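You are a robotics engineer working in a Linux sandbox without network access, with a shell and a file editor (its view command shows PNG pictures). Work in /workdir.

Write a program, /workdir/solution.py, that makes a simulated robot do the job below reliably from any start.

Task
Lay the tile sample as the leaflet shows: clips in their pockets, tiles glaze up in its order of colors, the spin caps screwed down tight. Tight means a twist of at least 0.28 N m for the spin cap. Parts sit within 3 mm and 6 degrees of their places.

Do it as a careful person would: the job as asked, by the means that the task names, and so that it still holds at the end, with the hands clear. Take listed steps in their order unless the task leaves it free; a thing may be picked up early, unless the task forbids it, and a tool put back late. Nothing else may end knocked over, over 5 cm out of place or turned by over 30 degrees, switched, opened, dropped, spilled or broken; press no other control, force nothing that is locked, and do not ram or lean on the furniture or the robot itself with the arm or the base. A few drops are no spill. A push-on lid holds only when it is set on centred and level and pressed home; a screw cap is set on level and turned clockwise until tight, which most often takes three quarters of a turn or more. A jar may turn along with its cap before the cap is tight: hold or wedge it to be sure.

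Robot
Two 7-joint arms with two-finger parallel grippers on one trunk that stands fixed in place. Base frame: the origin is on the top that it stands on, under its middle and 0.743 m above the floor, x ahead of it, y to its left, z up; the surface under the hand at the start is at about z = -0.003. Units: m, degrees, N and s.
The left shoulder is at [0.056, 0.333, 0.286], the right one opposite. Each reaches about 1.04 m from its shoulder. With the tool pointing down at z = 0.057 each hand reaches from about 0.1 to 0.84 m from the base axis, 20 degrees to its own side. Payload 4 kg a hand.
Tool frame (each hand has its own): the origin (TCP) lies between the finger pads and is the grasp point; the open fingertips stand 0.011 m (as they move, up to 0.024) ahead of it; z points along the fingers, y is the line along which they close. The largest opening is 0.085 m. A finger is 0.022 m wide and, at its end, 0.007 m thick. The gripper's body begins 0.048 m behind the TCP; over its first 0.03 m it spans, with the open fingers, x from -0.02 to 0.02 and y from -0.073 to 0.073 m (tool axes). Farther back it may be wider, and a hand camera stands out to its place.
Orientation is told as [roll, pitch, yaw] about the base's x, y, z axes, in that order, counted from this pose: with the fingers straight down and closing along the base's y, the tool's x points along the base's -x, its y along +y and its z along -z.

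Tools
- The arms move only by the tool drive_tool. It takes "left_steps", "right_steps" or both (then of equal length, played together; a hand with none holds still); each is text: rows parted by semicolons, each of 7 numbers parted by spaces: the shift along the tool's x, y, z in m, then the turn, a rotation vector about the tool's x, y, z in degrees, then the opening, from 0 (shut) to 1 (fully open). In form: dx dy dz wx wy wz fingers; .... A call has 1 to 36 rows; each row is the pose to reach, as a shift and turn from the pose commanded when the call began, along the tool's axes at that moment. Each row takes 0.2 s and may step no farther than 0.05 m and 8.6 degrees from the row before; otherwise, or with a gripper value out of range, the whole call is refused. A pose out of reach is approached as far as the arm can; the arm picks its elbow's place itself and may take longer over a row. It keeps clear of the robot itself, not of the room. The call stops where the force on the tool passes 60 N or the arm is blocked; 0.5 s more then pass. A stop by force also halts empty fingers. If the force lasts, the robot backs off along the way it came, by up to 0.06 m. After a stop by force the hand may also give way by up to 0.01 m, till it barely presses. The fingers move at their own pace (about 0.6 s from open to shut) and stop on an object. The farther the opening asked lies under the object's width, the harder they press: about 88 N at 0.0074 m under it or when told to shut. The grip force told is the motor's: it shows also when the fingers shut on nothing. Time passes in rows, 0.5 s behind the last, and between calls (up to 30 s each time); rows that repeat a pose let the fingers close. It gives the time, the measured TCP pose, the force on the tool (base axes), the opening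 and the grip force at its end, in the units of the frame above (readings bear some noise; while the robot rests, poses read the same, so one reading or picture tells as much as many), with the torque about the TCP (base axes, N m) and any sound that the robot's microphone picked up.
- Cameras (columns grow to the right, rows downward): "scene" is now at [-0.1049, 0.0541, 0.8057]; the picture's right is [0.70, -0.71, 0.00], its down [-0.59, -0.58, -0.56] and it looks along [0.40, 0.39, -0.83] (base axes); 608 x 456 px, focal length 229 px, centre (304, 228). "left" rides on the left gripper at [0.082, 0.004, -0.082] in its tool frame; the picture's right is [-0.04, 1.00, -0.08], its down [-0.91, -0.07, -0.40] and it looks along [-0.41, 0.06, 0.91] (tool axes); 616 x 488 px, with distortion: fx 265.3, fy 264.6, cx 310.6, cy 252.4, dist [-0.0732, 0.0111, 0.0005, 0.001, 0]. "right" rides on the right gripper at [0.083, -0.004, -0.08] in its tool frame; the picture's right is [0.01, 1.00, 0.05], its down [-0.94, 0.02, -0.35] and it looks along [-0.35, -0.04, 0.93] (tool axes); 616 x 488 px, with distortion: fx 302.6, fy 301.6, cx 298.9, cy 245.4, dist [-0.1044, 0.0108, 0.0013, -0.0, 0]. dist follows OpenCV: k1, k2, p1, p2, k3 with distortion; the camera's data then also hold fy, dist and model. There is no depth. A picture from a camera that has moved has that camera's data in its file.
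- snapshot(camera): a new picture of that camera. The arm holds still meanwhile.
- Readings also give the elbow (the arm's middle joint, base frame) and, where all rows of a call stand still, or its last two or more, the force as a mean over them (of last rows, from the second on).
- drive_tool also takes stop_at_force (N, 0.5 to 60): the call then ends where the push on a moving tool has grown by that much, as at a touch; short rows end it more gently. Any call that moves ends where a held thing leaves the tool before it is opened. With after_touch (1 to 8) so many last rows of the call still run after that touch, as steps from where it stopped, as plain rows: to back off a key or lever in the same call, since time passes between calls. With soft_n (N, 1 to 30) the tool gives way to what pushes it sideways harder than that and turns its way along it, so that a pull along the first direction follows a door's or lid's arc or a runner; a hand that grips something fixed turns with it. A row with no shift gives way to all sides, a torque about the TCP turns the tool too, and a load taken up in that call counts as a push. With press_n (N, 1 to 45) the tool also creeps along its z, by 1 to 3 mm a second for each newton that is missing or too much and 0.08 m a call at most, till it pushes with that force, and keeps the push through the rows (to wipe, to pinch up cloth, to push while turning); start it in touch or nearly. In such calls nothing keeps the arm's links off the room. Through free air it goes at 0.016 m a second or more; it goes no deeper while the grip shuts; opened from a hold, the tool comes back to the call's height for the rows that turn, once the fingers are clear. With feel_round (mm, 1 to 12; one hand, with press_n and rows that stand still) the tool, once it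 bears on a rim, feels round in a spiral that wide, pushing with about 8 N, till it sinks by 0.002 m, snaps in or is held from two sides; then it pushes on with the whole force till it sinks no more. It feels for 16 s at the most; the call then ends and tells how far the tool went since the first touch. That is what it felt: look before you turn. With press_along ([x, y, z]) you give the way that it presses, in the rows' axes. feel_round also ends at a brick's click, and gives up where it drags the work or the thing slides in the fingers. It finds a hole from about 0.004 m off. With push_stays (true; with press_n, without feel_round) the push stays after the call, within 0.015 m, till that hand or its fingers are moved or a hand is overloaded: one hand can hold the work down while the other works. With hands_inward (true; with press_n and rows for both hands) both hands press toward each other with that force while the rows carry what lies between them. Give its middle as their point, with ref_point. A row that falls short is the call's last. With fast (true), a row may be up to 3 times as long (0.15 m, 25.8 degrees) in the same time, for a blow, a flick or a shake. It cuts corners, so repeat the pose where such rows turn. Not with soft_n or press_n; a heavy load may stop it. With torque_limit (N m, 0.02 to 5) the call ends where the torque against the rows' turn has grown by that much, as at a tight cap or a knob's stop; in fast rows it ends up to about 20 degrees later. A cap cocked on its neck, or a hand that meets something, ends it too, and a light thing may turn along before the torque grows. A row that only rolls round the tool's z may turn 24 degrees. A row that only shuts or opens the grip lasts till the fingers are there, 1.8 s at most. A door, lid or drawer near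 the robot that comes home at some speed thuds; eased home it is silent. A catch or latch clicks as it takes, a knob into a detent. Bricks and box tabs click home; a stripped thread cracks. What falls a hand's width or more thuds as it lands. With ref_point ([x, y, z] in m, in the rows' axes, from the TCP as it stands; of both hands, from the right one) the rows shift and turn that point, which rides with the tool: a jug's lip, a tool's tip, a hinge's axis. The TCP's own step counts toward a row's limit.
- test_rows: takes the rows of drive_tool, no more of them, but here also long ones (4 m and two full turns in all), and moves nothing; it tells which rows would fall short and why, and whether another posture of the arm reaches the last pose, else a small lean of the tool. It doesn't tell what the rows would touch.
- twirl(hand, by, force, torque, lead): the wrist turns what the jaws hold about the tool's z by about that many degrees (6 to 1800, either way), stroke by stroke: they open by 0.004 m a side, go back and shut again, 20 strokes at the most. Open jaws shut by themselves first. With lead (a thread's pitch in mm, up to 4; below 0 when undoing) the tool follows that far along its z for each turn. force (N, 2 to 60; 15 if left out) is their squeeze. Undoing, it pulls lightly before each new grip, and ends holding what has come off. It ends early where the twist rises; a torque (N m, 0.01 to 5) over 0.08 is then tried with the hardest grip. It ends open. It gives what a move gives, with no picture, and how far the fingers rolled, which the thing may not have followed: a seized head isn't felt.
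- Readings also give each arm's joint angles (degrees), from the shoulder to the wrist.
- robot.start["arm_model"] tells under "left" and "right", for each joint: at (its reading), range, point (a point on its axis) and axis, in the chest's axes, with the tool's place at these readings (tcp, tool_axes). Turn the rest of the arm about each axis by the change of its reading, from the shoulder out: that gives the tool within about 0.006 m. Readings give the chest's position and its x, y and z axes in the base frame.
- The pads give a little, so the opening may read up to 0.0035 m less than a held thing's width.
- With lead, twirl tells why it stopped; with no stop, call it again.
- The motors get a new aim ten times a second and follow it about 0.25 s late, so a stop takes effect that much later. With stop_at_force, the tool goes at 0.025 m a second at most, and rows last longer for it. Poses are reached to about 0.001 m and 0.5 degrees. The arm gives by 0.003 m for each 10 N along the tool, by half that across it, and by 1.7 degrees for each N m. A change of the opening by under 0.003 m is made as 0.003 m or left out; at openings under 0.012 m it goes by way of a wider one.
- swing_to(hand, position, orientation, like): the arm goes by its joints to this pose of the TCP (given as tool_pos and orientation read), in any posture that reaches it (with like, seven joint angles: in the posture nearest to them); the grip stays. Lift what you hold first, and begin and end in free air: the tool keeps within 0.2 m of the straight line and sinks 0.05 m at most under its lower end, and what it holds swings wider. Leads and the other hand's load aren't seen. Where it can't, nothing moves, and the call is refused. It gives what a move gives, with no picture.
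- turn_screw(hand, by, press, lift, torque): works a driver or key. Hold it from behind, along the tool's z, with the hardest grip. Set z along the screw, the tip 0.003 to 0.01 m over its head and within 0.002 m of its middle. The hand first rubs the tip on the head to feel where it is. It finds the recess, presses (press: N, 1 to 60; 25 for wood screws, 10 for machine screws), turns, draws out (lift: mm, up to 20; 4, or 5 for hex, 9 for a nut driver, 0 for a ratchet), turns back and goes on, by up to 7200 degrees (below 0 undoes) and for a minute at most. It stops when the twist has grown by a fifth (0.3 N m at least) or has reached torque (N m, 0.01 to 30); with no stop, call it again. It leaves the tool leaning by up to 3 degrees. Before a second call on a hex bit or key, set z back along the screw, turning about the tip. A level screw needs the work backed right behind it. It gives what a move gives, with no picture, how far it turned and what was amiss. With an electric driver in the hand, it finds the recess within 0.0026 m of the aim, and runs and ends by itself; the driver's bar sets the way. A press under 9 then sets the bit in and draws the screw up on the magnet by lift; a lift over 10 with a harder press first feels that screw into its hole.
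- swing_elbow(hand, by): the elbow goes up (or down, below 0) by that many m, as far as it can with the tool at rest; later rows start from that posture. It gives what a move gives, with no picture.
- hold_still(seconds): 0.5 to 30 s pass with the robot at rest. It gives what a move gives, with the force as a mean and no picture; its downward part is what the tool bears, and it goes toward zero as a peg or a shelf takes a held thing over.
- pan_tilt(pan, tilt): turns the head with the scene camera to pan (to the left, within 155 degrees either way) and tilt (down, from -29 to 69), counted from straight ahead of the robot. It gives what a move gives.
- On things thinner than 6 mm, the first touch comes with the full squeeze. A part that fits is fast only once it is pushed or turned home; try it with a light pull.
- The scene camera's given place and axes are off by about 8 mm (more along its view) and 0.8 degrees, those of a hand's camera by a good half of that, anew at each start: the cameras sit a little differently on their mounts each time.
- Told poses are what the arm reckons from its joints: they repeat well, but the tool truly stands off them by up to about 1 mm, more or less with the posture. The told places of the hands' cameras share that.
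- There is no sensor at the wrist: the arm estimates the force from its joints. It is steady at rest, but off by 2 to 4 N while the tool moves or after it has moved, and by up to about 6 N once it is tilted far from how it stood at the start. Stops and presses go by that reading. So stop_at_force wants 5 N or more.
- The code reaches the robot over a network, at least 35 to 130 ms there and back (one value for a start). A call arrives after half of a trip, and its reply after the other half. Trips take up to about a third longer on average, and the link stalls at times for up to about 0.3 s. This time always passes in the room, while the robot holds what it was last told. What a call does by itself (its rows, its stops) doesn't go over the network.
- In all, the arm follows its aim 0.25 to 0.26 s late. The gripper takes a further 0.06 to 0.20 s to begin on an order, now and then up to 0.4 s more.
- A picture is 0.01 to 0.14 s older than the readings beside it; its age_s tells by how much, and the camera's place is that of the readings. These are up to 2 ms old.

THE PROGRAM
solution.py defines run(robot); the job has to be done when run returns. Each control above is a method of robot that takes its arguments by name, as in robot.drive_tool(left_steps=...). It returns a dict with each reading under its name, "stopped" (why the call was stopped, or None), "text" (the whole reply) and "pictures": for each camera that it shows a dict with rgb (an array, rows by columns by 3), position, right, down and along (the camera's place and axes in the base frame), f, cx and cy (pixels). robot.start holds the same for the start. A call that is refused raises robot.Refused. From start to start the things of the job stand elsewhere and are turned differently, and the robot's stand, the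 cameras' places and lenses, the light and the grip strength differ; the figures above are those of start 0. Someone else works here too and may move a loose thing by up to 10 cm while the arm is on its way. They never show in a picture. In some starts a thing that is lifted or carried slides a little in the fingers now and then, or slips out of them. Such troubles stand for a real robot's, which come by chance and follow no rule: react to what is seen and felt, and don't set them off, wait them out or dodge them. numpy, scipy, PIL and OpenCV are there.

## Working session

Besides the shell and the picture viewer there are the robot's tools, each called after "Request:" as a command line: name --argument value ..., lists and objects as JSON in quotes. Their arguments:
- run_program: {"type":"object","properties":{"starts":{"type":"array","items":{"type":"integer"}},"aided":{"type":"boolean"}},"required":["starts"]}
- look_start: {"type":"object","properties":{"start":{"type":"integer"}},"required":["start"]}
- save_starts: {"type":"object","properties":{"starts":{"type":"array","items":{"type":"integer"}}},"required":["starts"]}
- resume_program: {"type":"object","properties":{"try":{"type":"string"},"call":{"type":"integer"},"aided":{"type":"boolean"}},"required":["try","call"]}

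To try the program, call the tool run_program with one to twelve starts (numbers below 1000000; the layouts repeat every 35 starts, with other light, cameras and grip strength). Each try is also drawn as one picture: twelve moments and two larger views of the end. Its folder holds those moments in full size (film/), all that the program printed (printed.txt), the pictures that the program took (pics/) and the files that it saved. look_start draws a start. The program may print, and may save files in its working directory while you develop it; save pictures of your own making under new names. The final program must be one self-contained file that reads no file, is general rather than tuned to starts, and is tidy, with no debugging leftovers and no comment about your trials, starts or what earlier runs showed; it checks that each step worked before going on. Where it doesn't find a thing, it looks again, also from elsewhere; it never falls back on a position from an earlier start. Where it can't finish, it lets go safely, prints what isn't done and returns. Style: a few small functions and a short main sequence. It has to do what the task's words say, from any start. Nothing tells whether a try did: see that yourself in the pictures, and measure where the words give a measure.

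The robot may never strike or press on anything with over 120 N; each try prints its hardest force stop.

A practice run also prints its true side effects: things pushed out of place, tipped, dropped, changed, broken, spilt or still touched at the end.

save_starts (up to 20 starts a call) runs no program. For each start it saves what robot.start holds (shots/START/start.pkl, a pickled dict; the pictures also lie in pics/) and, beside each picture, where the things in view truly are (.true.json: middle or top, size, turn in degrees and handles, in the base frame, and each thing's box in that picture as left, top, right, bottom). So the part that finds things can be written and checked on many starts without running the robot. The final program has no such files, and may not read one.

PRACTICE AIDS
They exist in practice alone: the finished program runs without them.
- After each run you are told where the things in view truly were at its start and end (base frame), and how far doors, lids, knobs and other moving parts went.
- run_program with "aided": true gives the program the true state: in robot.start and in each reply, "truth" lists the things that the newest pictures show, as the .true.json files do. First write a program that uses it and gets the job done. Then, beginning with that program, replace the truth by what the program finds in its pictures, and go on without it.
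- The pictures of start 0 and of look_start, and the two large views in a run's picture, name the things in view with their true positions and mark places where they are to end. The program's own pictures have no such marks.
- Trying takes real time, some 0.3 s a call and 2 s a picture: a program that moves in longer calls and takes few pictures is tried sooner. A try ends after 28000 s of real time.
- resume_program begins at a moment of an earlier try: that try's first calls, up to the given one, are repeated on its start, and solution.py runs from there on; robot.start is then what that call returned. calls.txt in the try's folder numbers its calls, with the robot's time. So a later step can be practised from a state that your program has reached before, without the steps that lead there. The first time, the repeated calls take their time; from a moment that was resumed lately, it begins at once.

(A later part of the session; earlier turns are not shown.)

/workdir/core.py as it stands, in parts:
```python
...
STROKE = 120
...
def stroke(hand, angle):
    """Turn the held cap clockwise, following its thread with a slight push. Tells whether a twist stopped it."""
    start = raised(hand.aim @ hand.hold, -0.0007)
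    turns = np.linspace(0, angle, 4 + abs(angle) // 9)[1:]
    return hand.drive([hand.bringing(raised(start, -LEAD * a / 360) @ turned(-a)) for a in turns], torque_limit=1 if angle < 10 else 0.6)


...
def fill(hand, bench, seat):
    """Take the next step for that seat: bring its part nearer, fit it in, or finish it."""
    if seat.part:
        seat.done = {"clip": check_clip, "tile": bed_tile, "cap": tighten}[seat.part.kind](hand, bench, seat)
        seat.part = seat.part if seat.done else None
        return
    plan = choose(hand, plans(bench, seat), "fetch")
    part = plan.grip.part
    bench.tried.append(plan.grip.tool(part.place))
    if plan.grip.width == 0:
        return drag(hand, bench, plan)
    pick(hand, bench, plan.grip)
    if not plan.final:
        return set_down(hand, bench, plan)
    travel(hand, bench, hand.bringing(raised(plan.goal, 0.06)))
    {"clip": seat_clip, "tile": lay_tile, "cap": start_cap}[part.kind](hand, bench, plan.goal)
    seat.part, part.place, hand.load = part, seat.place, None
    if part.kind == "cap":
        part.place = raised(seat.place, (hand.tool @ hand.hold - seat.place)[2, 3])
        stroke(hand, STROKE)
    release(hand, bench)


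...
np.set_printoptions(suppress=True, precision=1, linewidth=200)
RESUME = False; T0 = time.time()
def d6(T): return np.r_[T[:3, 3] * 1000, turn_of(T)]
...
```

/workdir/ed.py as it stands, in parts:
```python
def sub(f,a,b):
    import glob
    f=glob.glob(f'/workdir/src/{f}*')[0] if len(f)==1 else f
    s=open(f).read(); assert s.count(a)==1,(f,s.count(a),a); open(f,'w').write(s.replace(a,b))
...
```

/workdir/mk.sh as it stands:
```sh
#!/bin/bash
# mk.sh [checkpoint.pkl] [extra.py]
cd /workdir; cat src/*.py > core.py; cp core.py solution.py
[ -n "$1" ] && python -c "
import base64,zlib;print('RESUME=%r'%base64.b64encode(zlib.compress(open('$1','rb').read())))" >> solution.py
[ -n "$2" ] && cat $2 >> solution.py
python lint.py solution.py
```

```bash
cd /workdir && python - <<'E'
from ed import *
sub('i','stroke(hand, plan.goal)','stroke(hand, STROKE)')
sub('z','RESUME = False; QUICK = False;','RESUME = False;')
E
./mk.sh; cat src/a_geo.py src/b_models.py src/c_view.py
```

```text
"""Lay the tile sample: clips into their pockets, tiles in the leaflet's order, spin caps tight.

The left hand does the work. Its camera is calibrated on the board, every part is measured by
fitting its outline to the pictures, and every step is checked by touch and by sight.
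Lengths are in metres, angles in degrees; poses are 4 x 4 matrices in the base frame.
"""
import collections
import contextlib
import functools
import itertools

import cv2
import numpy as np
from numpy.linalg import inv, norm
from scipy import ndimage
from scipy.optimize import linear_sum_assignment, minimize
from scipy.spatial import Delaunay, cKDTree
from scipy.spatial.transform import Rotation

UP = np.array([0.0, 0.0, 1.0])


class Trouble(Exception):
    """A step did not work."""


# ---------------------------------------------------------------- poses and shapes

def pose(position=(0, 0, 0), turn=(0, 0, 0)):
    """The pose made of a position and a rotation vector."""
    matrix = np.eye(4)
    matrix[:3, :3] = cv2.Rodrigues(np.radians(np.array(turn, float)))[0]
    matrix[:3, 3] = position
    return matrix


def turned(yaw):
    return pose(turn=(0, 0, yaw))


def raised(place, height):
    return pose((0, 0, height)) @ place


def apply(place, points):
    return np.asarray(points) @ place[:3, :3].T + place[:3, 3]


def turn_of(place):
    return Rotation.from_matrix(place[:3, :3]).as_rotvec(degrees=True)


def heading(vector):
    return np.degrees(np.arctan2(vector[1], vector[0]))


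def tilt_of(place):
    return np.degrees(np.arccos(np.clip(place[2, 2], -1, 1)))


def wrap(angle, period=360):
    return (angle + period / 2) % period - period / 2


def unit(vectors):
    return vectors / np.maximum(norm(vectors, axis=-1, keepdims=True), 1e-12)


def grid(frame, half_x, half_y, step):
    """Points in the frame's x-y plane, x along the rows and y along the columns."""
    x, y = np.meshgrid(*(np.arange(-round(h / step), round(h / step) + 1) * step for h in (half_x, half_y)), indexing="ij")
    return apply(frame, np.dstack([x, y, 0 * x]))


class Shape:
    """Convex solids, each as planes and corners, and points along the edges. A row of `edges`
    holds a point, the edge's direction and the normals of the two faces that meet there."""

    def __init__(self, solids=(), edges=()):
        self.solids = list(solids)
        self.edges = np.reshape(edges, (-1, 4, 3)).astype(float)

    def __add__(self, other):
        return Shape(self.solids + other.solids, np.vstack([self.edges, other.edges]))

    def at(self, place):
        edges = self.edges @ place[:3, :3].T
        edges[:, 0] += place[:3, 3]
        back = inv(place)
        return Shape([(planes @ back, apply(place, corners)) for planes, corners in self.solids], edges)

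    def scaled(self, scale):
        return Shape([(planes * (1, 1, 1, scale), corners * scale) for planes, corners in self.solids],
                     self.edges * [[scale], [1], [1], [1]])

    def without_lines(self):
        return Shape(self.solids, self.edges[norm(self.edges[:, 2] + self.edges[:, 3], axis=1) > 0.1])

    def corners(self):
        return np.vstack([corners for _, corners in self.solids])

    def distance(self, points):
        """About how far each point lies outside the shape."""
        gaps = [(points @ planes[:, :3].T + planes[:, 3]).max(-1) for planes, _ in self.solids]
        return np.min(gaps, axis=0) if gaps else np.ones(points.shape[:-1])

    def hides(self, eye, points, margin):
        """Which points the shape, grown by the margin, hides from the eye."""
        hidden = np.zeros(len(points), bool)
        for planes, _ in self.solids:
            rate = (eye - points) @ planes[:, :3].T + 1e-12
            cut = (margin - points @ planes[:, :3].T - planes[:, 3]) / rate
            hidden |= np.where(rate < 0, cut, 0).max(1) < np.where(rate > 0, cut, 1).min(1)
        return hidden


def edge(start, end, face, other_face, spacing):
    count = max(1, int(norm(end - start) / spacing))
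    return [[start + (end - start) * (k + 0.5) / count, unit(end - start), face, other_face]
            for k in range(count)]


def prism(outline, low, high, spacing=0.003):
    """An upright prism over a counter-clockwise convex outline."""
    foot = np.column_stack([outline, np.full(len(outline), low)])
    rise = (high - low) * UP
    sides = unit(np.cross(np.roll(foot, -1, 0) - foot, UP))
    edges = []
    for a, b, side, last in zip(foot, np.roll(foot, -1, 0), sides, np.roll(sides, 1, 0)):
        edges += edge(a + rise, b + rise, UP, side, spacing) + edge(a, b, -UP, side, spacing)
        edges += edge(a, a + rise, last, side, spacing) if high - low > 2 * spacing else []
    planes = np.vstack([np.column_stack([sides, -(sides * foot).sum(1)]), [0, 0, 1, -high], [0, 0, -1, low]])
    return Shape([(planes, np.vstack([foot, foot + rise]))], edges)


def box(half_x, half_y, low, high, middle=(0, 0), spacing=0.003):
    return prism(np.array([(1, 1), (-1, 1), (-1, -1), (1, -1)]) * (half_x, half_y) + middle, low, high, spacing)


def cylinder(radius, low, high, sides=24, spacing=0.003):
    angles = np.arange(sides) * 2 * np.pi / sides
    return prism(radius * np.column_stack([np.cos(angles), np.sin(angles)]), low, high, spacing)


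def rim(shape, facing=1):
    """The top edges of a prism alone: as they are (1), as those of a hole (-1), or as lines that always show (0)."""
    edges = shape.edges[shape.edges[:, 2, 2] > 0.5].copy()
    edges[:, 3] = edges[:, 3] * facing if facing else -UP
    return Shape([], edges)


# ---------------------------------------------------------------- the kit at its nominal size, and the robot

PITCH, RAIL_TOP, POCKET_DEPTH, BOARD_HEIGHT = 0.0537, 0.0036, 0.0022, 0.0147
TILE_TOP, BLADE_TOP, CAP_TOP, LEAD = 0.010, 0.0455, 0.026, 0.004
TIGHT = 0.28 + 0.12
POCKETS = [(PITCH, 0.04), (0, -0.04), (-PITCH, 0.04)]
SLOTS = [(k * PITCH, 0) for k in (1.5, 0.5, -0.5, -1.5)]
FRAME, BED = box(0.1222, 0.0918, -1, RAIL_TOP, spacing=0.008), box(0.1064, 0.076, -1, RAIL_TOP, spacing=0.008)
HOLLOWS = sum((box(0.0164, 0.0144, -0.01, 0, middle, 0.005) for middle in POCKETS), Shape())
BOARD_LINES = rim(FRAME) + rim(BED, -1) + rim(HOLLOWS, -1) + rim(HOLLOWS.at(pose(-POCKET_DEPTH * UP)))
BOARD = box(0.1222, 0.0918, -BOARD_HEIGHT, RAIL_TOP, spacing=1)
GLAZE = rim(box(0.0746, 0.0246, 0, 0.0097, spacing=0.005), 0)
ENDS = Shape([], GLAZE.edges[abs(GLAZE.edges[:, 1, 1]) > 0.5])
SHAPES = {
    "clip": box(0.014, 0.016, 0.0023, 0.0024) + box(0.0055, 0.00125, 0.0024, BLADE_TOP),
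    "tile": Shape(box(0.075, 0.025, 0, 0.0097).solids) + GLAZE + ENDS + ENDS,
    "cap": cylinder(0.02, 0, 0.0024) + cylinder(0.0128, 0.006, CAP_TOP) + rim(cylinder(0.007, 0, CAP_TOP), 0),
}
HUES = {"clip": (53, 18), "cap": (0, 15)}
GLAZES = {"green": (128, 0.35, 1.0), "white": (0, 0, 1.8), "orange": (21, 0.74, 1.5), "blue": (221, 0.53, 1.2)}

MAST = cylinder(0.05, -0.02, 0.055, 8, 1) + box(0.088, 0.026, 0.075, 0.11, (-0.012, 0), 1) + box(0.03, 0.02, 0, 0.4, (-0.012, 0), 1)
BASES = sum((cylinder(0.047, -0.02, 0.33, 8, 1).at(pose((0.06, y, 0))) for y in (0.33, -0.33)), MAST)
SHOULDER = np.array([0.06, 0.33, 0.286])
WRIST = np.array([0, 0, -0.3095])
DOWN = pose(turn=(180, 0, 0))
BACK = pose(-0.07 * UP)


def fingertip(width):
    """How far the fingertips stand ahead of the TCP."""
    return np.interp(width, [0, 0.025, 0.05, 0.07, 0.085], [0.024, 0.0238, 0.0208, 0.0162, 0.011])


def fingers(width, spacing=1):
    tip = fingertip(width)
    shape = box(0.025, 0.07, -0.1, -0.056, spacing=spacing)
    for side in (-1, 1):
        shape += box(0.011, 0.004, tip - 0.038, tip, (0, side * (width / 2 + 0.0036)), spacing)
        shape += box(0.02, 0.016, -0.06, tip - 0.025, (0, side * (width / 2 + 0.017)), spacing)
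    return shape


@functools.cache
def hand_points(width):
    """Points over the hand's surface in the tool frame, with its wrist and camera."""
    tip = fingertip(width)
    shape = cylinder(0.047, -0.34, -0.08, 14, 0.015) + box(0.022, 0.066 + width / 10, -0.11, -0.046, spacing=0.01)
    shape += box(0.022, 0.022, -0.115, -0.07, (0.087, 0), 0.01) + box(0.018, 0.048, -0.18, -0.135, (0.058, 0), 0.01)
    for side in (-1, 1):
        shape += box(0.011, 0.0038, tip - 0.038, tip, (0, side * (width / 2 + 0.0038)), 0.0035)
        shape += box(0.021, 0.018, -0.05, tip - 0.036, (0, side * (width / 2 + 0.02)), 0.006)
    return np.vstack([shape.edges[:, 0], shape.corners()])


# ---------------------------------------------------------------- pictures and outline fitting

class View:
    """A picture with its camera. `cover` is the shape of the fingers in front of it."""

    def __init__(self, picture, mount=np.eye(4), cover=Shape()):
        self.rgb = cv2.GaussianBlur(np.asarray(picture["rgb"], np.float32), (0, 0), 0.7)
        axes = np.column_stack([picture[key] for key in ("right", "down", "along")])
        self.told = pose(picture["position"], Rotation.from_matrix(axes).as_rotvec(degrees=True))
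        self.camera = self.told @ mount
        self.cover = cover + BASES
        self.focal = np.array([picture["f"], picture.get("fy", picture["f"])])
        self.centre = np.array([picture["cx"], picture["cy"]]) - 0.5
        self.lens = np.array(picture.get("dist", np.zeros(5)), float)
        self.clear = np.float32(~self.silhouette(self.cover, 6))

    @property
    def eye(self):
        return self.camera[:3, 3]

    def project(self, points):
        local = (points - self.eye) @ self.camera[:3, :3]
        x, y = np.moveaxis(local[..., :2] / np.maximum(local[..., 2:], 1e-3), -1, 0).clip(-2.5, 2.5)
        k1, k2, p1, p2, k3 = self.lens
        r = np.minimum(x * x + y * y, 3.5)
        gain = 1 + r * (k1 + r * (k2 + r * k3)) + 2 * (p1 * y + p2 * x)
        return np.stack([x * gain + p2 * r, y * gain + p1 * r], -1) * self.focal + self.centre

    def rays(self, pixels):
        plain = cv2.undistortPoints(((pixels - self.centre) / self.focal).reshape(-1, 1, 2), np.eye(3), self.lens)
        return np.insert(plain.reshape(pixels.shape), 2, 1, axis=-1) @ self.camera[:3, :3].T

    def holds(self, pixels, border=4):
        return ((pixels >= border) & (pixels < np.array(self.rgb.shape[1::-1]) - 1 - border)).all(-1)

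    def sample(self, pixels, image=None):
        """The picture's values at a two-dimensional array of pixels."""
        image = self.rgb if image is None else image
        return cv2.remap(image, pixels.astype(np.float32), None, cv2.INTER_LINEAR, borderMode=cv2.BORDER_REPLICATE)

    def colours(self, points, image=None):
        """The picture's values at a grid of points; NaN where it does not show them."""
        pixels = self.project(points)
        values = self.sample(pixels, image)
        values[~self.holds(pixels) | (self.sample(pixels, self.clear) < 1)] = np.nan
        return values

    def silhouette(self, shape, grow=0):
        mask = np.zeros(self.rgb.shape[:2], np.uint8)
        for _, corners in shape.solids:
            points = np.linspace(*np.split(corners, 2), 12).reshape(-1, 3)
            points = points[unit(points - self.eye) @ self.camera[:3, 2] > 0.4]
            if len(points):
                cv2.fillConvexPoly(mask, cv2.convexHull(np.int32(self.project(points) * 16)), 1, shift=4)
        return cv2.dilate(mask, np.ones((2 * grow + 1, 2 * grow + 1))) > 0


def outline(view, shape, place, others):
    """The edge points that show against their background: in the shape's frame, as pixels, and their normals."""
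    solid = shape.at(place)
    points, along, face, other_face = np.moveaxis(solid.edges, 1, 0)
    sight = unit(view.eye - points)
    keep = np.flatnonzero(((sight * face).sum(1) * (sight * other_face).sum(1) < 0) & view.holds(view.project(points)))
    behind = points - 0.1 * sight * (norm(face + other_face, axis=1, keepdims=True) > 0.1)
    keep = keep[~solid.hides(view.eye, behind[keep], -1e-4) & ~view.cover.hides(view.eye, points[keep], 0.0015)
                & ~others.hides(view.eye, points[keep], 0.001)]
    pixels = view.project(points[keep])
    normals = unit(view.project(points[keep] + 1e-4 * along[keep]) - pixels)[:, ::-1] * (1, -1)
    outward = view.project(points[keep] + 1e-4 * (face + other_face)[keep]) - pixels
    return shape.edges[keep, 0], pixels, normals * np.where((outward * normals).sum(1) < 0, -1, 1)[:, None]


def match_edges(view, shape, place, others, reach):
    """Shift the whole outline onto the picture's edges, then find the step in colour next to each of its
    points. Gives points, pixels, normals and weights."""
    points, pixels, normals = outline(view, shape, place, others)
    if len(points) == 0:
        return points, pixels, normals, np.zeros(0)
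    offsets = np.arange(-reach - 1, reach + 1.1, 0.25)
    profile = view.sample(pixels[:, None] + offsets[:, None] * normals[:, None])
    slope = 4 * ndimage.gaussian_filter1d(profile, 2, axis=1, order=1, mode="nearest")
    sharp = norm(slope - 0.6 * slope.mean(-1, keepdims=True), axis=-1)
    peak = (sharp[:, 1:-1] > sharp[:, :-2]) & (sharp[:, 1:-1] >= sharp[:, 2:])
    shifts = grid(np.eye(4), reach, reach, reach / 8)[..., :2].reshape(-1, 2)
    moves = normals @ shifts[norm(shifts, axis=1) <= reach].T
    support = np.take_along_axis(np.minimum(sharp, 12), np.int32(4 * (moves - offsets[0]) + 0.5), 1)
    common = moves[:, (support * (1 - 0.25 * (moves / reach) ** 2)).sum(0).argmax(), None]
    best = (peak * sharp[:, 1:-1] * np.exp(-((offsets[1:-1] - common) / (1 + reach / 3)) ** 2)).argmax(1) + 1
    before, here, after = (sharp[np.arange(len(best)), best + k] for k in (-1, 0, 1))
    found = offsets[best] + np.clip(0.125 * (after - before) / np.maximum(2 * here - before - after, 1e-6), -0.2, 0.2)
    return points, pixels + found[:, None] * normals, normals, np.clip(here / 5 - 0.4, 0, 1)


def misfit(view, matches, place):
    points, pixels, normals, weights = matches
    return ((view.project(apply(place, points)) - pixels) * normals).sum(1) * weights


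def fit(views, shape, place, freedom, others=Shape(), reaches=(8, 5, 3, 2)):
    """Refine a pose until the shape's outline lies on the pictures' edges. `freedom` tells how far it is
    expected to be off along and about its own axes. Gives the pose and the share of the outline that fits."""
    def moved(step):
        return place @ pose(*np.split(step * freedom, 2))

    def errors(step):
        return np.concatenate([misfit(view, match, moved(step)) for view, match in zip(views, matches)])

    step = np.zeros(6)
    for reach in reaches:
        matches = [match_edges(view, shape, moved(step), others, reach) for view in views]
        step = robust_solve(errors, step, reach / 4)
    return moved(step), share_fitted(errors(step), matches)


def share_fitted(errors, matches):
    weights = np.concatenate([match[3] for match in matches])
    return ((abs(errors) < 1.3 * weights) & (weights > 0.3)).sum() / max(len(weights), 12)


def robust_solve(errors, step, tolerance):
    """Least squares that ignores errors far over the tolerance and holds each unknown loosely near zero."""
    for _ in range(2):
        error = errors(step)
        slope = np.column_stack([(errors(step + 1e-3 * axis) - error) * 1e3 for axis in np.eye(len(step))])
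        change = np.zeros(len(step))
        for _ in range(4):
            weighted = slope.T / (1 + ((error + slope @ change) / tolerance) ** 2)
            change = -np.linalg.solve(weighted @ slope + np.eye(len(step)), weighted @ error + step)
        step = step + change
    return step
```

```bash
cd /workdir && cat src/d_board.py src/e_parts.py; cat pr.sh rs.sh rp.py
```

```text
# ---------------------------------------------------------------- the board and the leaflet

def middle_value(stack, share=0.5):
    """The quantile over the first axis, leaving out NaN."""
    count = np.isfinite(stack).sum(0, keepdims=True)
    return np.take_along_axis(np.sort(stack, 0), np.int32(np.maximum(count - 1, 0) * share), 0)[0]


def unlikeness(colour):
    """How far a colour, taken relative to the table's, lies from each of the glazes."""
    hue, saturation, value = np.vstack([cv2.cvtColor(np.float32([[colour]]), cv2.COLOR_RGB2HSV)[0], *GLAZES.values()]).T
    tint, light = saturation * np.exp(1j * np.radians(hue)), 0.4 * np.log(value + 0.01)
    return np.nan_to_num(np.hypot(abs(tint[1:] - tint[0]), light[1:] - light[0]), nan=1)


def find_board(views):
    """Match the pattern of the wooden rails and pockets. Gives the score, the pose and the scale."""
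    step = 0.004
    points = grid(pose((0.35, 0.2, 0.012)), 0.45, 0.8, step)
    colour = np.log(np.nan_to_num(middle_value([view.colours(points) for view in views])) + 10)
    wood = np.minimum(cv2.morphologyEx(1.5 * colour[..., 0] - colour[..., 2], cv2.MORPH_TOPHAT, np.ones((11, 11))), 0.4)
    wood[::2] += 0.01
    found = []
    for yaw, scale in itertools.product(range(-24, 25, 2), np.arange(0.88, 1.13, 0.03)):
        local = grid(pose(-0.005 * UP, -yaw * UP), 0.17, 0.17, step) / scale
        frame, bed, hollows = (np.clip(0.5 - shape.distance(local) / step, 0, 1) for shape in (FRAME, BED, HOLLOWS))
        score = cv2.matchTemplate(wood, np.float32(frame - bed + hollows), cv2.TM_CCOEFF_NORMED,
                                  mask=np.float32(FRAME.distance(local) < 0.01))
        at = np.add(np.unravel_index(score.argmax(), score.shape), len(local) // 2)
        found.append((score.max(), pose(points[tuple(at)], yaw * UP), scale))
    return max(found, key=lambda entry: entry[0])


def calibrate(views, board, scale, mount, height_doubt):
    """Solve for the board's pose, the kit's scale and how the camera truly sits, all at once.
    Gives them with the share of the board's lines that fit."""
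    freedom = np.array([0.01, 0.01, height_doubt, 0.05, 0.05, 2] + [0.005] * 3 + [0.5] * 3 + [0.03])

    def unpack(step):
        shift, turn, slip, twist, growth = np.split(step * freedom, [3, 6, 9, 12])
        for view in views:
            view.camera = view.told @ mount @ pose(slip, twist)
        return board @ pose(shift, turn), scale + growth[0], mount @ pose(slip, twist)

    def errors(step):
        place, size, _ = unpack(step)
        stretched = place @ np.diag([size / matched_size] * 3 + [1])
        return np.concatenate([misfit(view, match, stretched) for view, match in zip(views, matches)])

    step = np.zeros(13)
    for reach in (14, 10, 6, 4, 3, 2, 2):
        matched_place, matched_size, _ = unpack(step)
        matches = [match_edges(view, BOARD_LINES.scaled(matched_size), matched_place, Shape(), reach) for view in views]
        step = robust_solve(errors, step, reach / 4)
    return *unpack(step), share_fitted(errors(step), matches)


def find_sheet(views, board, table):
    """The leaning plane behind the board in which the pictures agree on the print.
    Its x runs down the sheet, its y to the reader's right, and its origin is on the table."""
    def plane(distance, yaw, lean):
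        foot = apply(board, (distance / 100, 0, table - board[2, 3]))
        return pose(foot) @ turned(heading(board[:, 0]) + 180 + 3 * yaw) @ pose(turn=(0, 60 + 3 * lean, 0))

    def discord(numbers, step):
        points = grid(plane(*numbers) @ pose((-0.11, 0, 0)), 0.1, 0.15, step)
        greys = [np.log(view.colours(points).sum(-1) + 60) for view in views]
        prints = np.array([cv2.GaussianBlur(grey, (3, 3), 1) - cv2.GaussianBlur(grey, (9, 9), 4) for grey in greys]).clip(-0.2, 0.2)
        power = np.nansum(prints ** 2, 0)
        return (power - np.nansum(prints, 0) ** 2).sum() / ((power * (np.isfinite(prints).sum(0) - 1)).sum() + 1)

    best = min(itertools.product(np.arange(12, 32, 0.8), range(-4, 5), [0]), key=lambda n: discord(n, 0.008))
    best = minimize(discord, best, (0.003,), "Nelder-Mead",
                    options=dict(initial_simplex=best + 0.5 * np.eye(4, 3), xatol=0.02, fatol=0.001))
    return plane(*best.x)


def read_leaflet(views, sheet):
    """The space that the leaflet takes up, and the tile colours in its plan from above, far to near."""
    step = 0.0015
    points = grid(sheet @ pose((-0.1, 0, 0)), 0.1, 0.45, step)
    page = np.nan_to_num(middle_value([view.colours(points) for view in views], 0.7))
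    light = np.log(page.min(-1) + 20)
    ink = ndimage.binary_fill_holes(cv2.morphologyEx(light, cv2.MORPH_BLACKHAT, np.ones((1, 91))) > 0.4)
    _, _, blobs, _ = cv2.connectedComponentsWithStats(np.uint8(ndimage.binary_opening(ink, np.ones((17, 17)))))
    plans = [(x, y, w, h) for x, y, w, h, area in blobs[1:] if area > 0.9 * w * h and 35 < w < 85 and 1.2 < h / w < 1.5]
    if len(plans) != 1:
        raise Trouble("the leaflet's plan cannot be read")
    x, y, w, h = plans[0]
    rows = [round(y + h * (0.5 - slot / 0.2444)) for slot, _ in SLOTS]
    paper = np.median(page[y:y + h, x + w + 3:x + w + 12], (0, 1))
    stripes = [np.median(page[row - 2:row + 3, x + w // 7:x + w - w // 7], (0, 1)) for row in rows]
    _, order = linear_sum_assignment([unlikeness(2 * stripe / paper) for stripe in stripes])
    rise = ndimage.gaussian_filter1d(np.quantile(light[30:-6], 0.8, axis=0), 2, order=1)
    across = (np.arange(len(rise)) - x) / w
    left, right = (rise * (abs(across + 3.8) < 0.35)).argmax(), (rise * (abs(across - 1.6) < 0.2)).argmin()
    width = (right - left) * step
    section = np.array([(0, 0), (-0.73, 0), (-0.23, -0.41)]) * width
    stand = prism(section, -width / 2, width / 2, 1).at(sheet @ pose((0, (left + right) * step / 2 - 0.45, 0), (90, 0, 0)))
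    return stand, [list(GLAZES)[k] for k in order]


# ---------------------------------------------------------------- finding the parts

ON_LEVEL = np.array([0.003, 0.003, 0.0001, 0.01, 0.01, 8])
ANY_WAY = np.array([0.003, 0.003, 0.003, 5, 5, 5])


class Part:
    """A clip, tile or cap. Its pose has its origin in the middle of its underside."""

    def __init__(self, kind, place, scale):
        self.kind, self.name, self.place, self.shape, self.score = kind, kind, place, SHAPES[kind].scaled(scale), 0
        self.skin = np.vstack([self.shape.edges[:, 0], self.shape.edges[:, 0] * (1, 1, 0)])

    @property
    def solid(self):
        return self.shape.at(self.place)


def solids(parts, start=Shape()):
    return sum((part.solid for part in parts), start)


def consensus(values):
    """The mean over the views, held down where few of them show the point."""
    return np.nansum(values, 0) / np.maximum(np.isfinite(values).sum(0), 3)


def coloured(view, kind, neutral):
    hue, saturation, value = cv2.split(cv2.cvtColor(np.float32(view.rgb / neutral), cv2.COLOR_RGB2HSV))
    return np.float32((abs(wrap(hue - HUES[kind][0])) < HUES[kind][1]) & (saturation > 0.48) & (value > 0.3))


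def measure(views, part, freedom, others, neutral, reaches=(5, 3, 2, 2)):
    """Fit the part to the views, and score it by how well its outline and its colour agree with them."""
    part.place, share = fit(views, part.shape, part.place, freedom, others, reaches)
    if part.kind == "tile":
        face = [view.colours(grid(part.place @ pose(0.009 * UP), 0.06, 0.01, 0.01)) for view in views]
        distances = unlikeness(middle_value(np.reshape(face, (-1, 3)), 0.4) / neutral)
        part.name, part.score = list(GLAZES)[distances.argmin()] + " tile", share - max(distances.min() - 0.2, 0)
        return part
    sides = [np.zeros((1, 2))]
    for view in views:
        _, pixels, normals = outline(view, part.shape.without_lines(), part.place, others)
        if len(pixels):
            sides.append(view.sample(pixels[:, None] + normals[:, None] * [[-1.5], [3]], coloured(view, part.kind, neutral)))
    part.score = (share + np.vstack(sides).mean(0) @ (1, -1)) / 2
    return part


def tile_guesses(views, level, scale):
    """Poses on that level where the pictures show four edges that make a tile."""
    step = 0.0025
    points = grid(raised(level, 0.009 * scale), 0.45, 0.55, step)
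    slopes = (np.gradient(np.log(view.colours(points) + 20), axis=(0, 1)) for view in views)
    field = consensus([np.dstack([(dx ** 2 - dy ** 2).sum(-1), (2 * dx * dy).sum(-1)])
                       / ((dx ** 2 + dy ** 2).sum(-1, keepdims=True) + 0.003) for dx, dy in slopes])
    scores = []
    for yaw in range(0, 180, 3):
        spots, along, _, _ = np.moveaxis(SHAPES["tile"].scaled(scale).at(turned(yaw)).edges, 1, 0)
        x, y, _ = np.cross(along, UP).T
        kernel = np.zeros((75, 75, 2))
        np.add.at(kernel, tuple(np.int32(spots[:, :2] / step + 37.5).T), np.column_stack([x * x - y * y, 2 * x * y]))
        scores.append(sum(cv2.filter2D(np.float32(field[..., k]), -1, kernel[..., k]) for k in (0, 1)) / len(spots))
    best, yaws = np.max(scores, 0), 3 * np.argmax(scores, 0) + heading(level[:, 0])
    peaks = (best == ndimage.maximum_filter(best, 21)) & (best > 0.4)
    return [pose(point - 0.009 * scale * UP, yaw * UP) for point, yaw in zip(points[peaks], yaws[peaks])]


def lumps(views, masks, level, known):
    """Clumps of points in space that most views show in the masks."""
    space = np.array([grid(raised(level, z), 0.45, 0.55, 0.003) for z in np.arange(0.002, 0.06, 0.004)])
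    solid = np.array([consensus([view.colours(layer, mask) for view, mask in zip(views, masks)]) for layer in space]) > 0.6
    solid[solid] = known.distance(space[solid]) > 0.003
    labels, count = ndimage.label(ndimage.binary_dilation(solid.any(0)))
    clumps = [space[solid & (labels == label)] for label in range(1, count + 1)]
    return [clump for clump in clumps if 6 < len(clump) < 2500]


def best_overlap(views, masks, shape, middle, tilt):
    """The pose with that tilt, near the middle, in which the shape lies best within the masks."""
    inside = np.vstack([np.linspace(corners, corners.mean(0), 6)[1:4].reshape(-1, 3) for _, corners in shape.solids])
    places = [pose(middle + shift, yaw * UP) @ pose(turn=tilt) @ pose(-height * UP) for yaw in range(0, 360, 12)
              for height in (0.003, 0.007, 0.011, 0.016, 0.022, 0.03)
              for shift in grid(np.eye(4), 0.003, 0.003, 0.003).reshape(-1, 3)]
    spots = np.array([apply(place, inside) for place in places])
    soft = [view.colours(spots, cv2.blur(mask, (5, 5))) for view, mask in zip(views, masks)]
    return places[consensus(soft).mean(1).argmax()]


def candidates(views, kind, level, scale, neutral, known):
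    """Measured guesses for parts of a kind. Those that do not stand flat on the table need a better fit."""
    def tried(place, freedom, doubt):
        part = measure(views, Part(kind, place, scale), freedom, known, neutral)
        part.score -= doubt
        return part

    if kind == "tile":
        yield from (tried(place, ON_LEVEL, 0) for place in tile_guesses(views, level, scale))
        for height in (0.007, BOARD_HEIGHT, 0.023):
            yield from (tried(place, ANY_WAY, 0.15) for place in tile_guesses(views, raised(level, height * scale), scale))
        return
    masks = [coloured(view, kind, neutral) for view in views]
    for lump in lumps(views, masks, level, known):
        place = best_overlap(views, masks, SHAPES[kind].scaled(scale), lump.mean(0), (0, 0, 0))
        places = [place @ turned(yaw) for yaw in (range(0, 180, 30) if kind == "clip" else [0])]
        standing = [tried(raised(place, level[2, 3] - place[2, 3]), ON_LEVEL, 0) for place in places]
        yield from standing
        if max(part.score for part in standing) < 0.85:
            for tilt in ((108, 0, 0), (0, 108, 0) if kind == "clip" else (180, 0, 0)):
                places.append(best_overlap(views, masks, SHAPES[kind].scaled(scale), lump.mean(0), tilt))
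            yield from (tried(place, ANY_WAY, 0.1) for place in places)


def find_parts(views, wanted, level, scale, neutral, fixed):
    """Those of the wanted tiles, clips and caps that the views show."""
    parts = []
    for kind in (kind for kind in ("tile", "clip", "cap") if any(kind in name for name in wanted)):
        for part in sorted(candidates(views, kind, level, scale, neutral, solids(parts, fixed)), key=lambda p: -p.score):
            core = 0.6 * part.solid.edges[:, 0] + 0.4 * part.solid.corners().mean(0)
            alike = [other for other in parts if other.kind == kind]
            apart = fixed.distance(core).min() > 0 and solids(alike).distance(core).min() > 0.003 * (kind != "tile")
            if part.score > 0.6 and apart and [other.name for other in alike].count(part.name) < wanted.count(part.name):
                parts.append(part)
    return parts


def relief(view, neighbours):
    """Points in space on the edges that the view shows, by stereo with views from close beside it."""
    pixels = np.dstack(np.meshgrid(*(np.arange(0, size, 2) for size in view.rgb.shape[1::-1])))
    rays = view.rays(pixels)
    depths = 1 / np.linspace(1.3, 11, 90)

    def detail(source, depth):
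        grey = np.log(source.colours(view.eye + depth * rays).sum(-1) + 60)
        return grey - cv2.GaussianBlur(grey, (5, 5), 2)

    own = detail(view, 1)
    costs = [sum(abs(detail(other, depth) - own) for other in neighbours) for depth in depths]
    costs = np.nan_to_num([cv2.GaussianBlur(cost, (7, 7), 2) for cost in costs], nan=9)
    best, least = costs.argmin(0), costs.min(0)
    rival = np.where(abs(np.arange(len(depths))[:, None, None] - best) > 4, costs, 9).min(0)
    sure = (least + 0.01 < 0.6 * rival) & (least + 0.01 < 1.3 * cv2.GaussianBlur(abs(own), (7, 7), 2))
    points = (view.eye + depths[best, None] * rays)[sure]
    return points[cKDTree(points).query_ball_point(points, 0.01, return_length=True) > 10]


#!/bin/bash
d=$(ls -d /workdir/runs/* | tail -1); echo $d
sed -e 's/; the commanded pose.*//' -e 's/stopped in row [0-9]* (left hand)://' -e "s/the left tool went since the first touch/went/" $d/log.txt | cut -c1-${1:-200}
#!/bin/bash
# rs.sh run time [extra]: build for resuming at a checkpoint, print the call number
d=$(ls -d /workdir/runs/$1* | head -1); f=$(ls $d/cp_$2*.pkl | head -1); t=$(basename $f .pkl | cut -c4-); /workdir/mk.sh $f $3
awk -v t=$t '$2>t-0.5 && $2<t+0.5' $d/calls.txt; basename $d
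from ds import *
import json,os
from PIL import Image
class Run:
    def __init__(s,d):
        s.d=glob.glob(f'/workdir/runs/{d}*')[0]; s.cps=sorted(glob.glob(s.d+'/cp_*.pkl'),key=lambda f:float(f.split('cp_')[1][:-4]))
        s.calls=[l.split() for l in open(s.d+'/calls.txt') if l[0].isdigit()]
        ns=sorted(int(os.path.basename(f).split('_')[0]) for f in glob.glob(s.d+'/pics/*_left.png'))[1:]
        s.snaps=list(zip(ns,[float(c[1]) for c in s.calls if c[3]=='snapshot'][len(glob.glob(s.d+'/pics/*_scene.png'))-1:]))
        s.looks=None
        if os.path.exists(s.d+'/looks.txt'): s.looks=np.loadtxt(s.d+'/looks.txt',ndmin=2)
        if s.cps:
            h,b=s.cp(0); n=[n for n,t in s.snaps if t<=h.reply['clock']+.5][-1]
            s.mount=h.mount; s.off=inv(h.tool)@View(s.pic(n)).told
        else: s.mount=np.eye(4)
    def cp(s,t):
        f=[f for f in s.cps if float(f.split('cp_')[1][:-4])<=t] or s.cps[:1]
        return thaw(pickle.load(open(f[-1],'rb')))
    def pic(s,n):
        p=json.load(open(f'{s.d}/pics/{n:03d}_left.json')); p['rgb']=np.array(Image.open(f'{s.d}/pics/{n:03d}_left.png').convert('RGB')); return p
    def view(s,n,w=.02):
        p=s.pic(n)
        if s.looks is not None:
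            l=s.looks[[a for a,_ in s.snaps].index(n)]; T,w=l[2:18].reshape(4,4),l[1]
        else: T=View(p).told@inv(s.off)
        v=View(p,s.mount,fingers(w).at(T)); v.tool=T; v.hold=l[18:].reshape(4,4) if s.looks is not None else None; return v
    def between(s,a,b): return [n for n,t in s.snaps if a<=t<=b]
```

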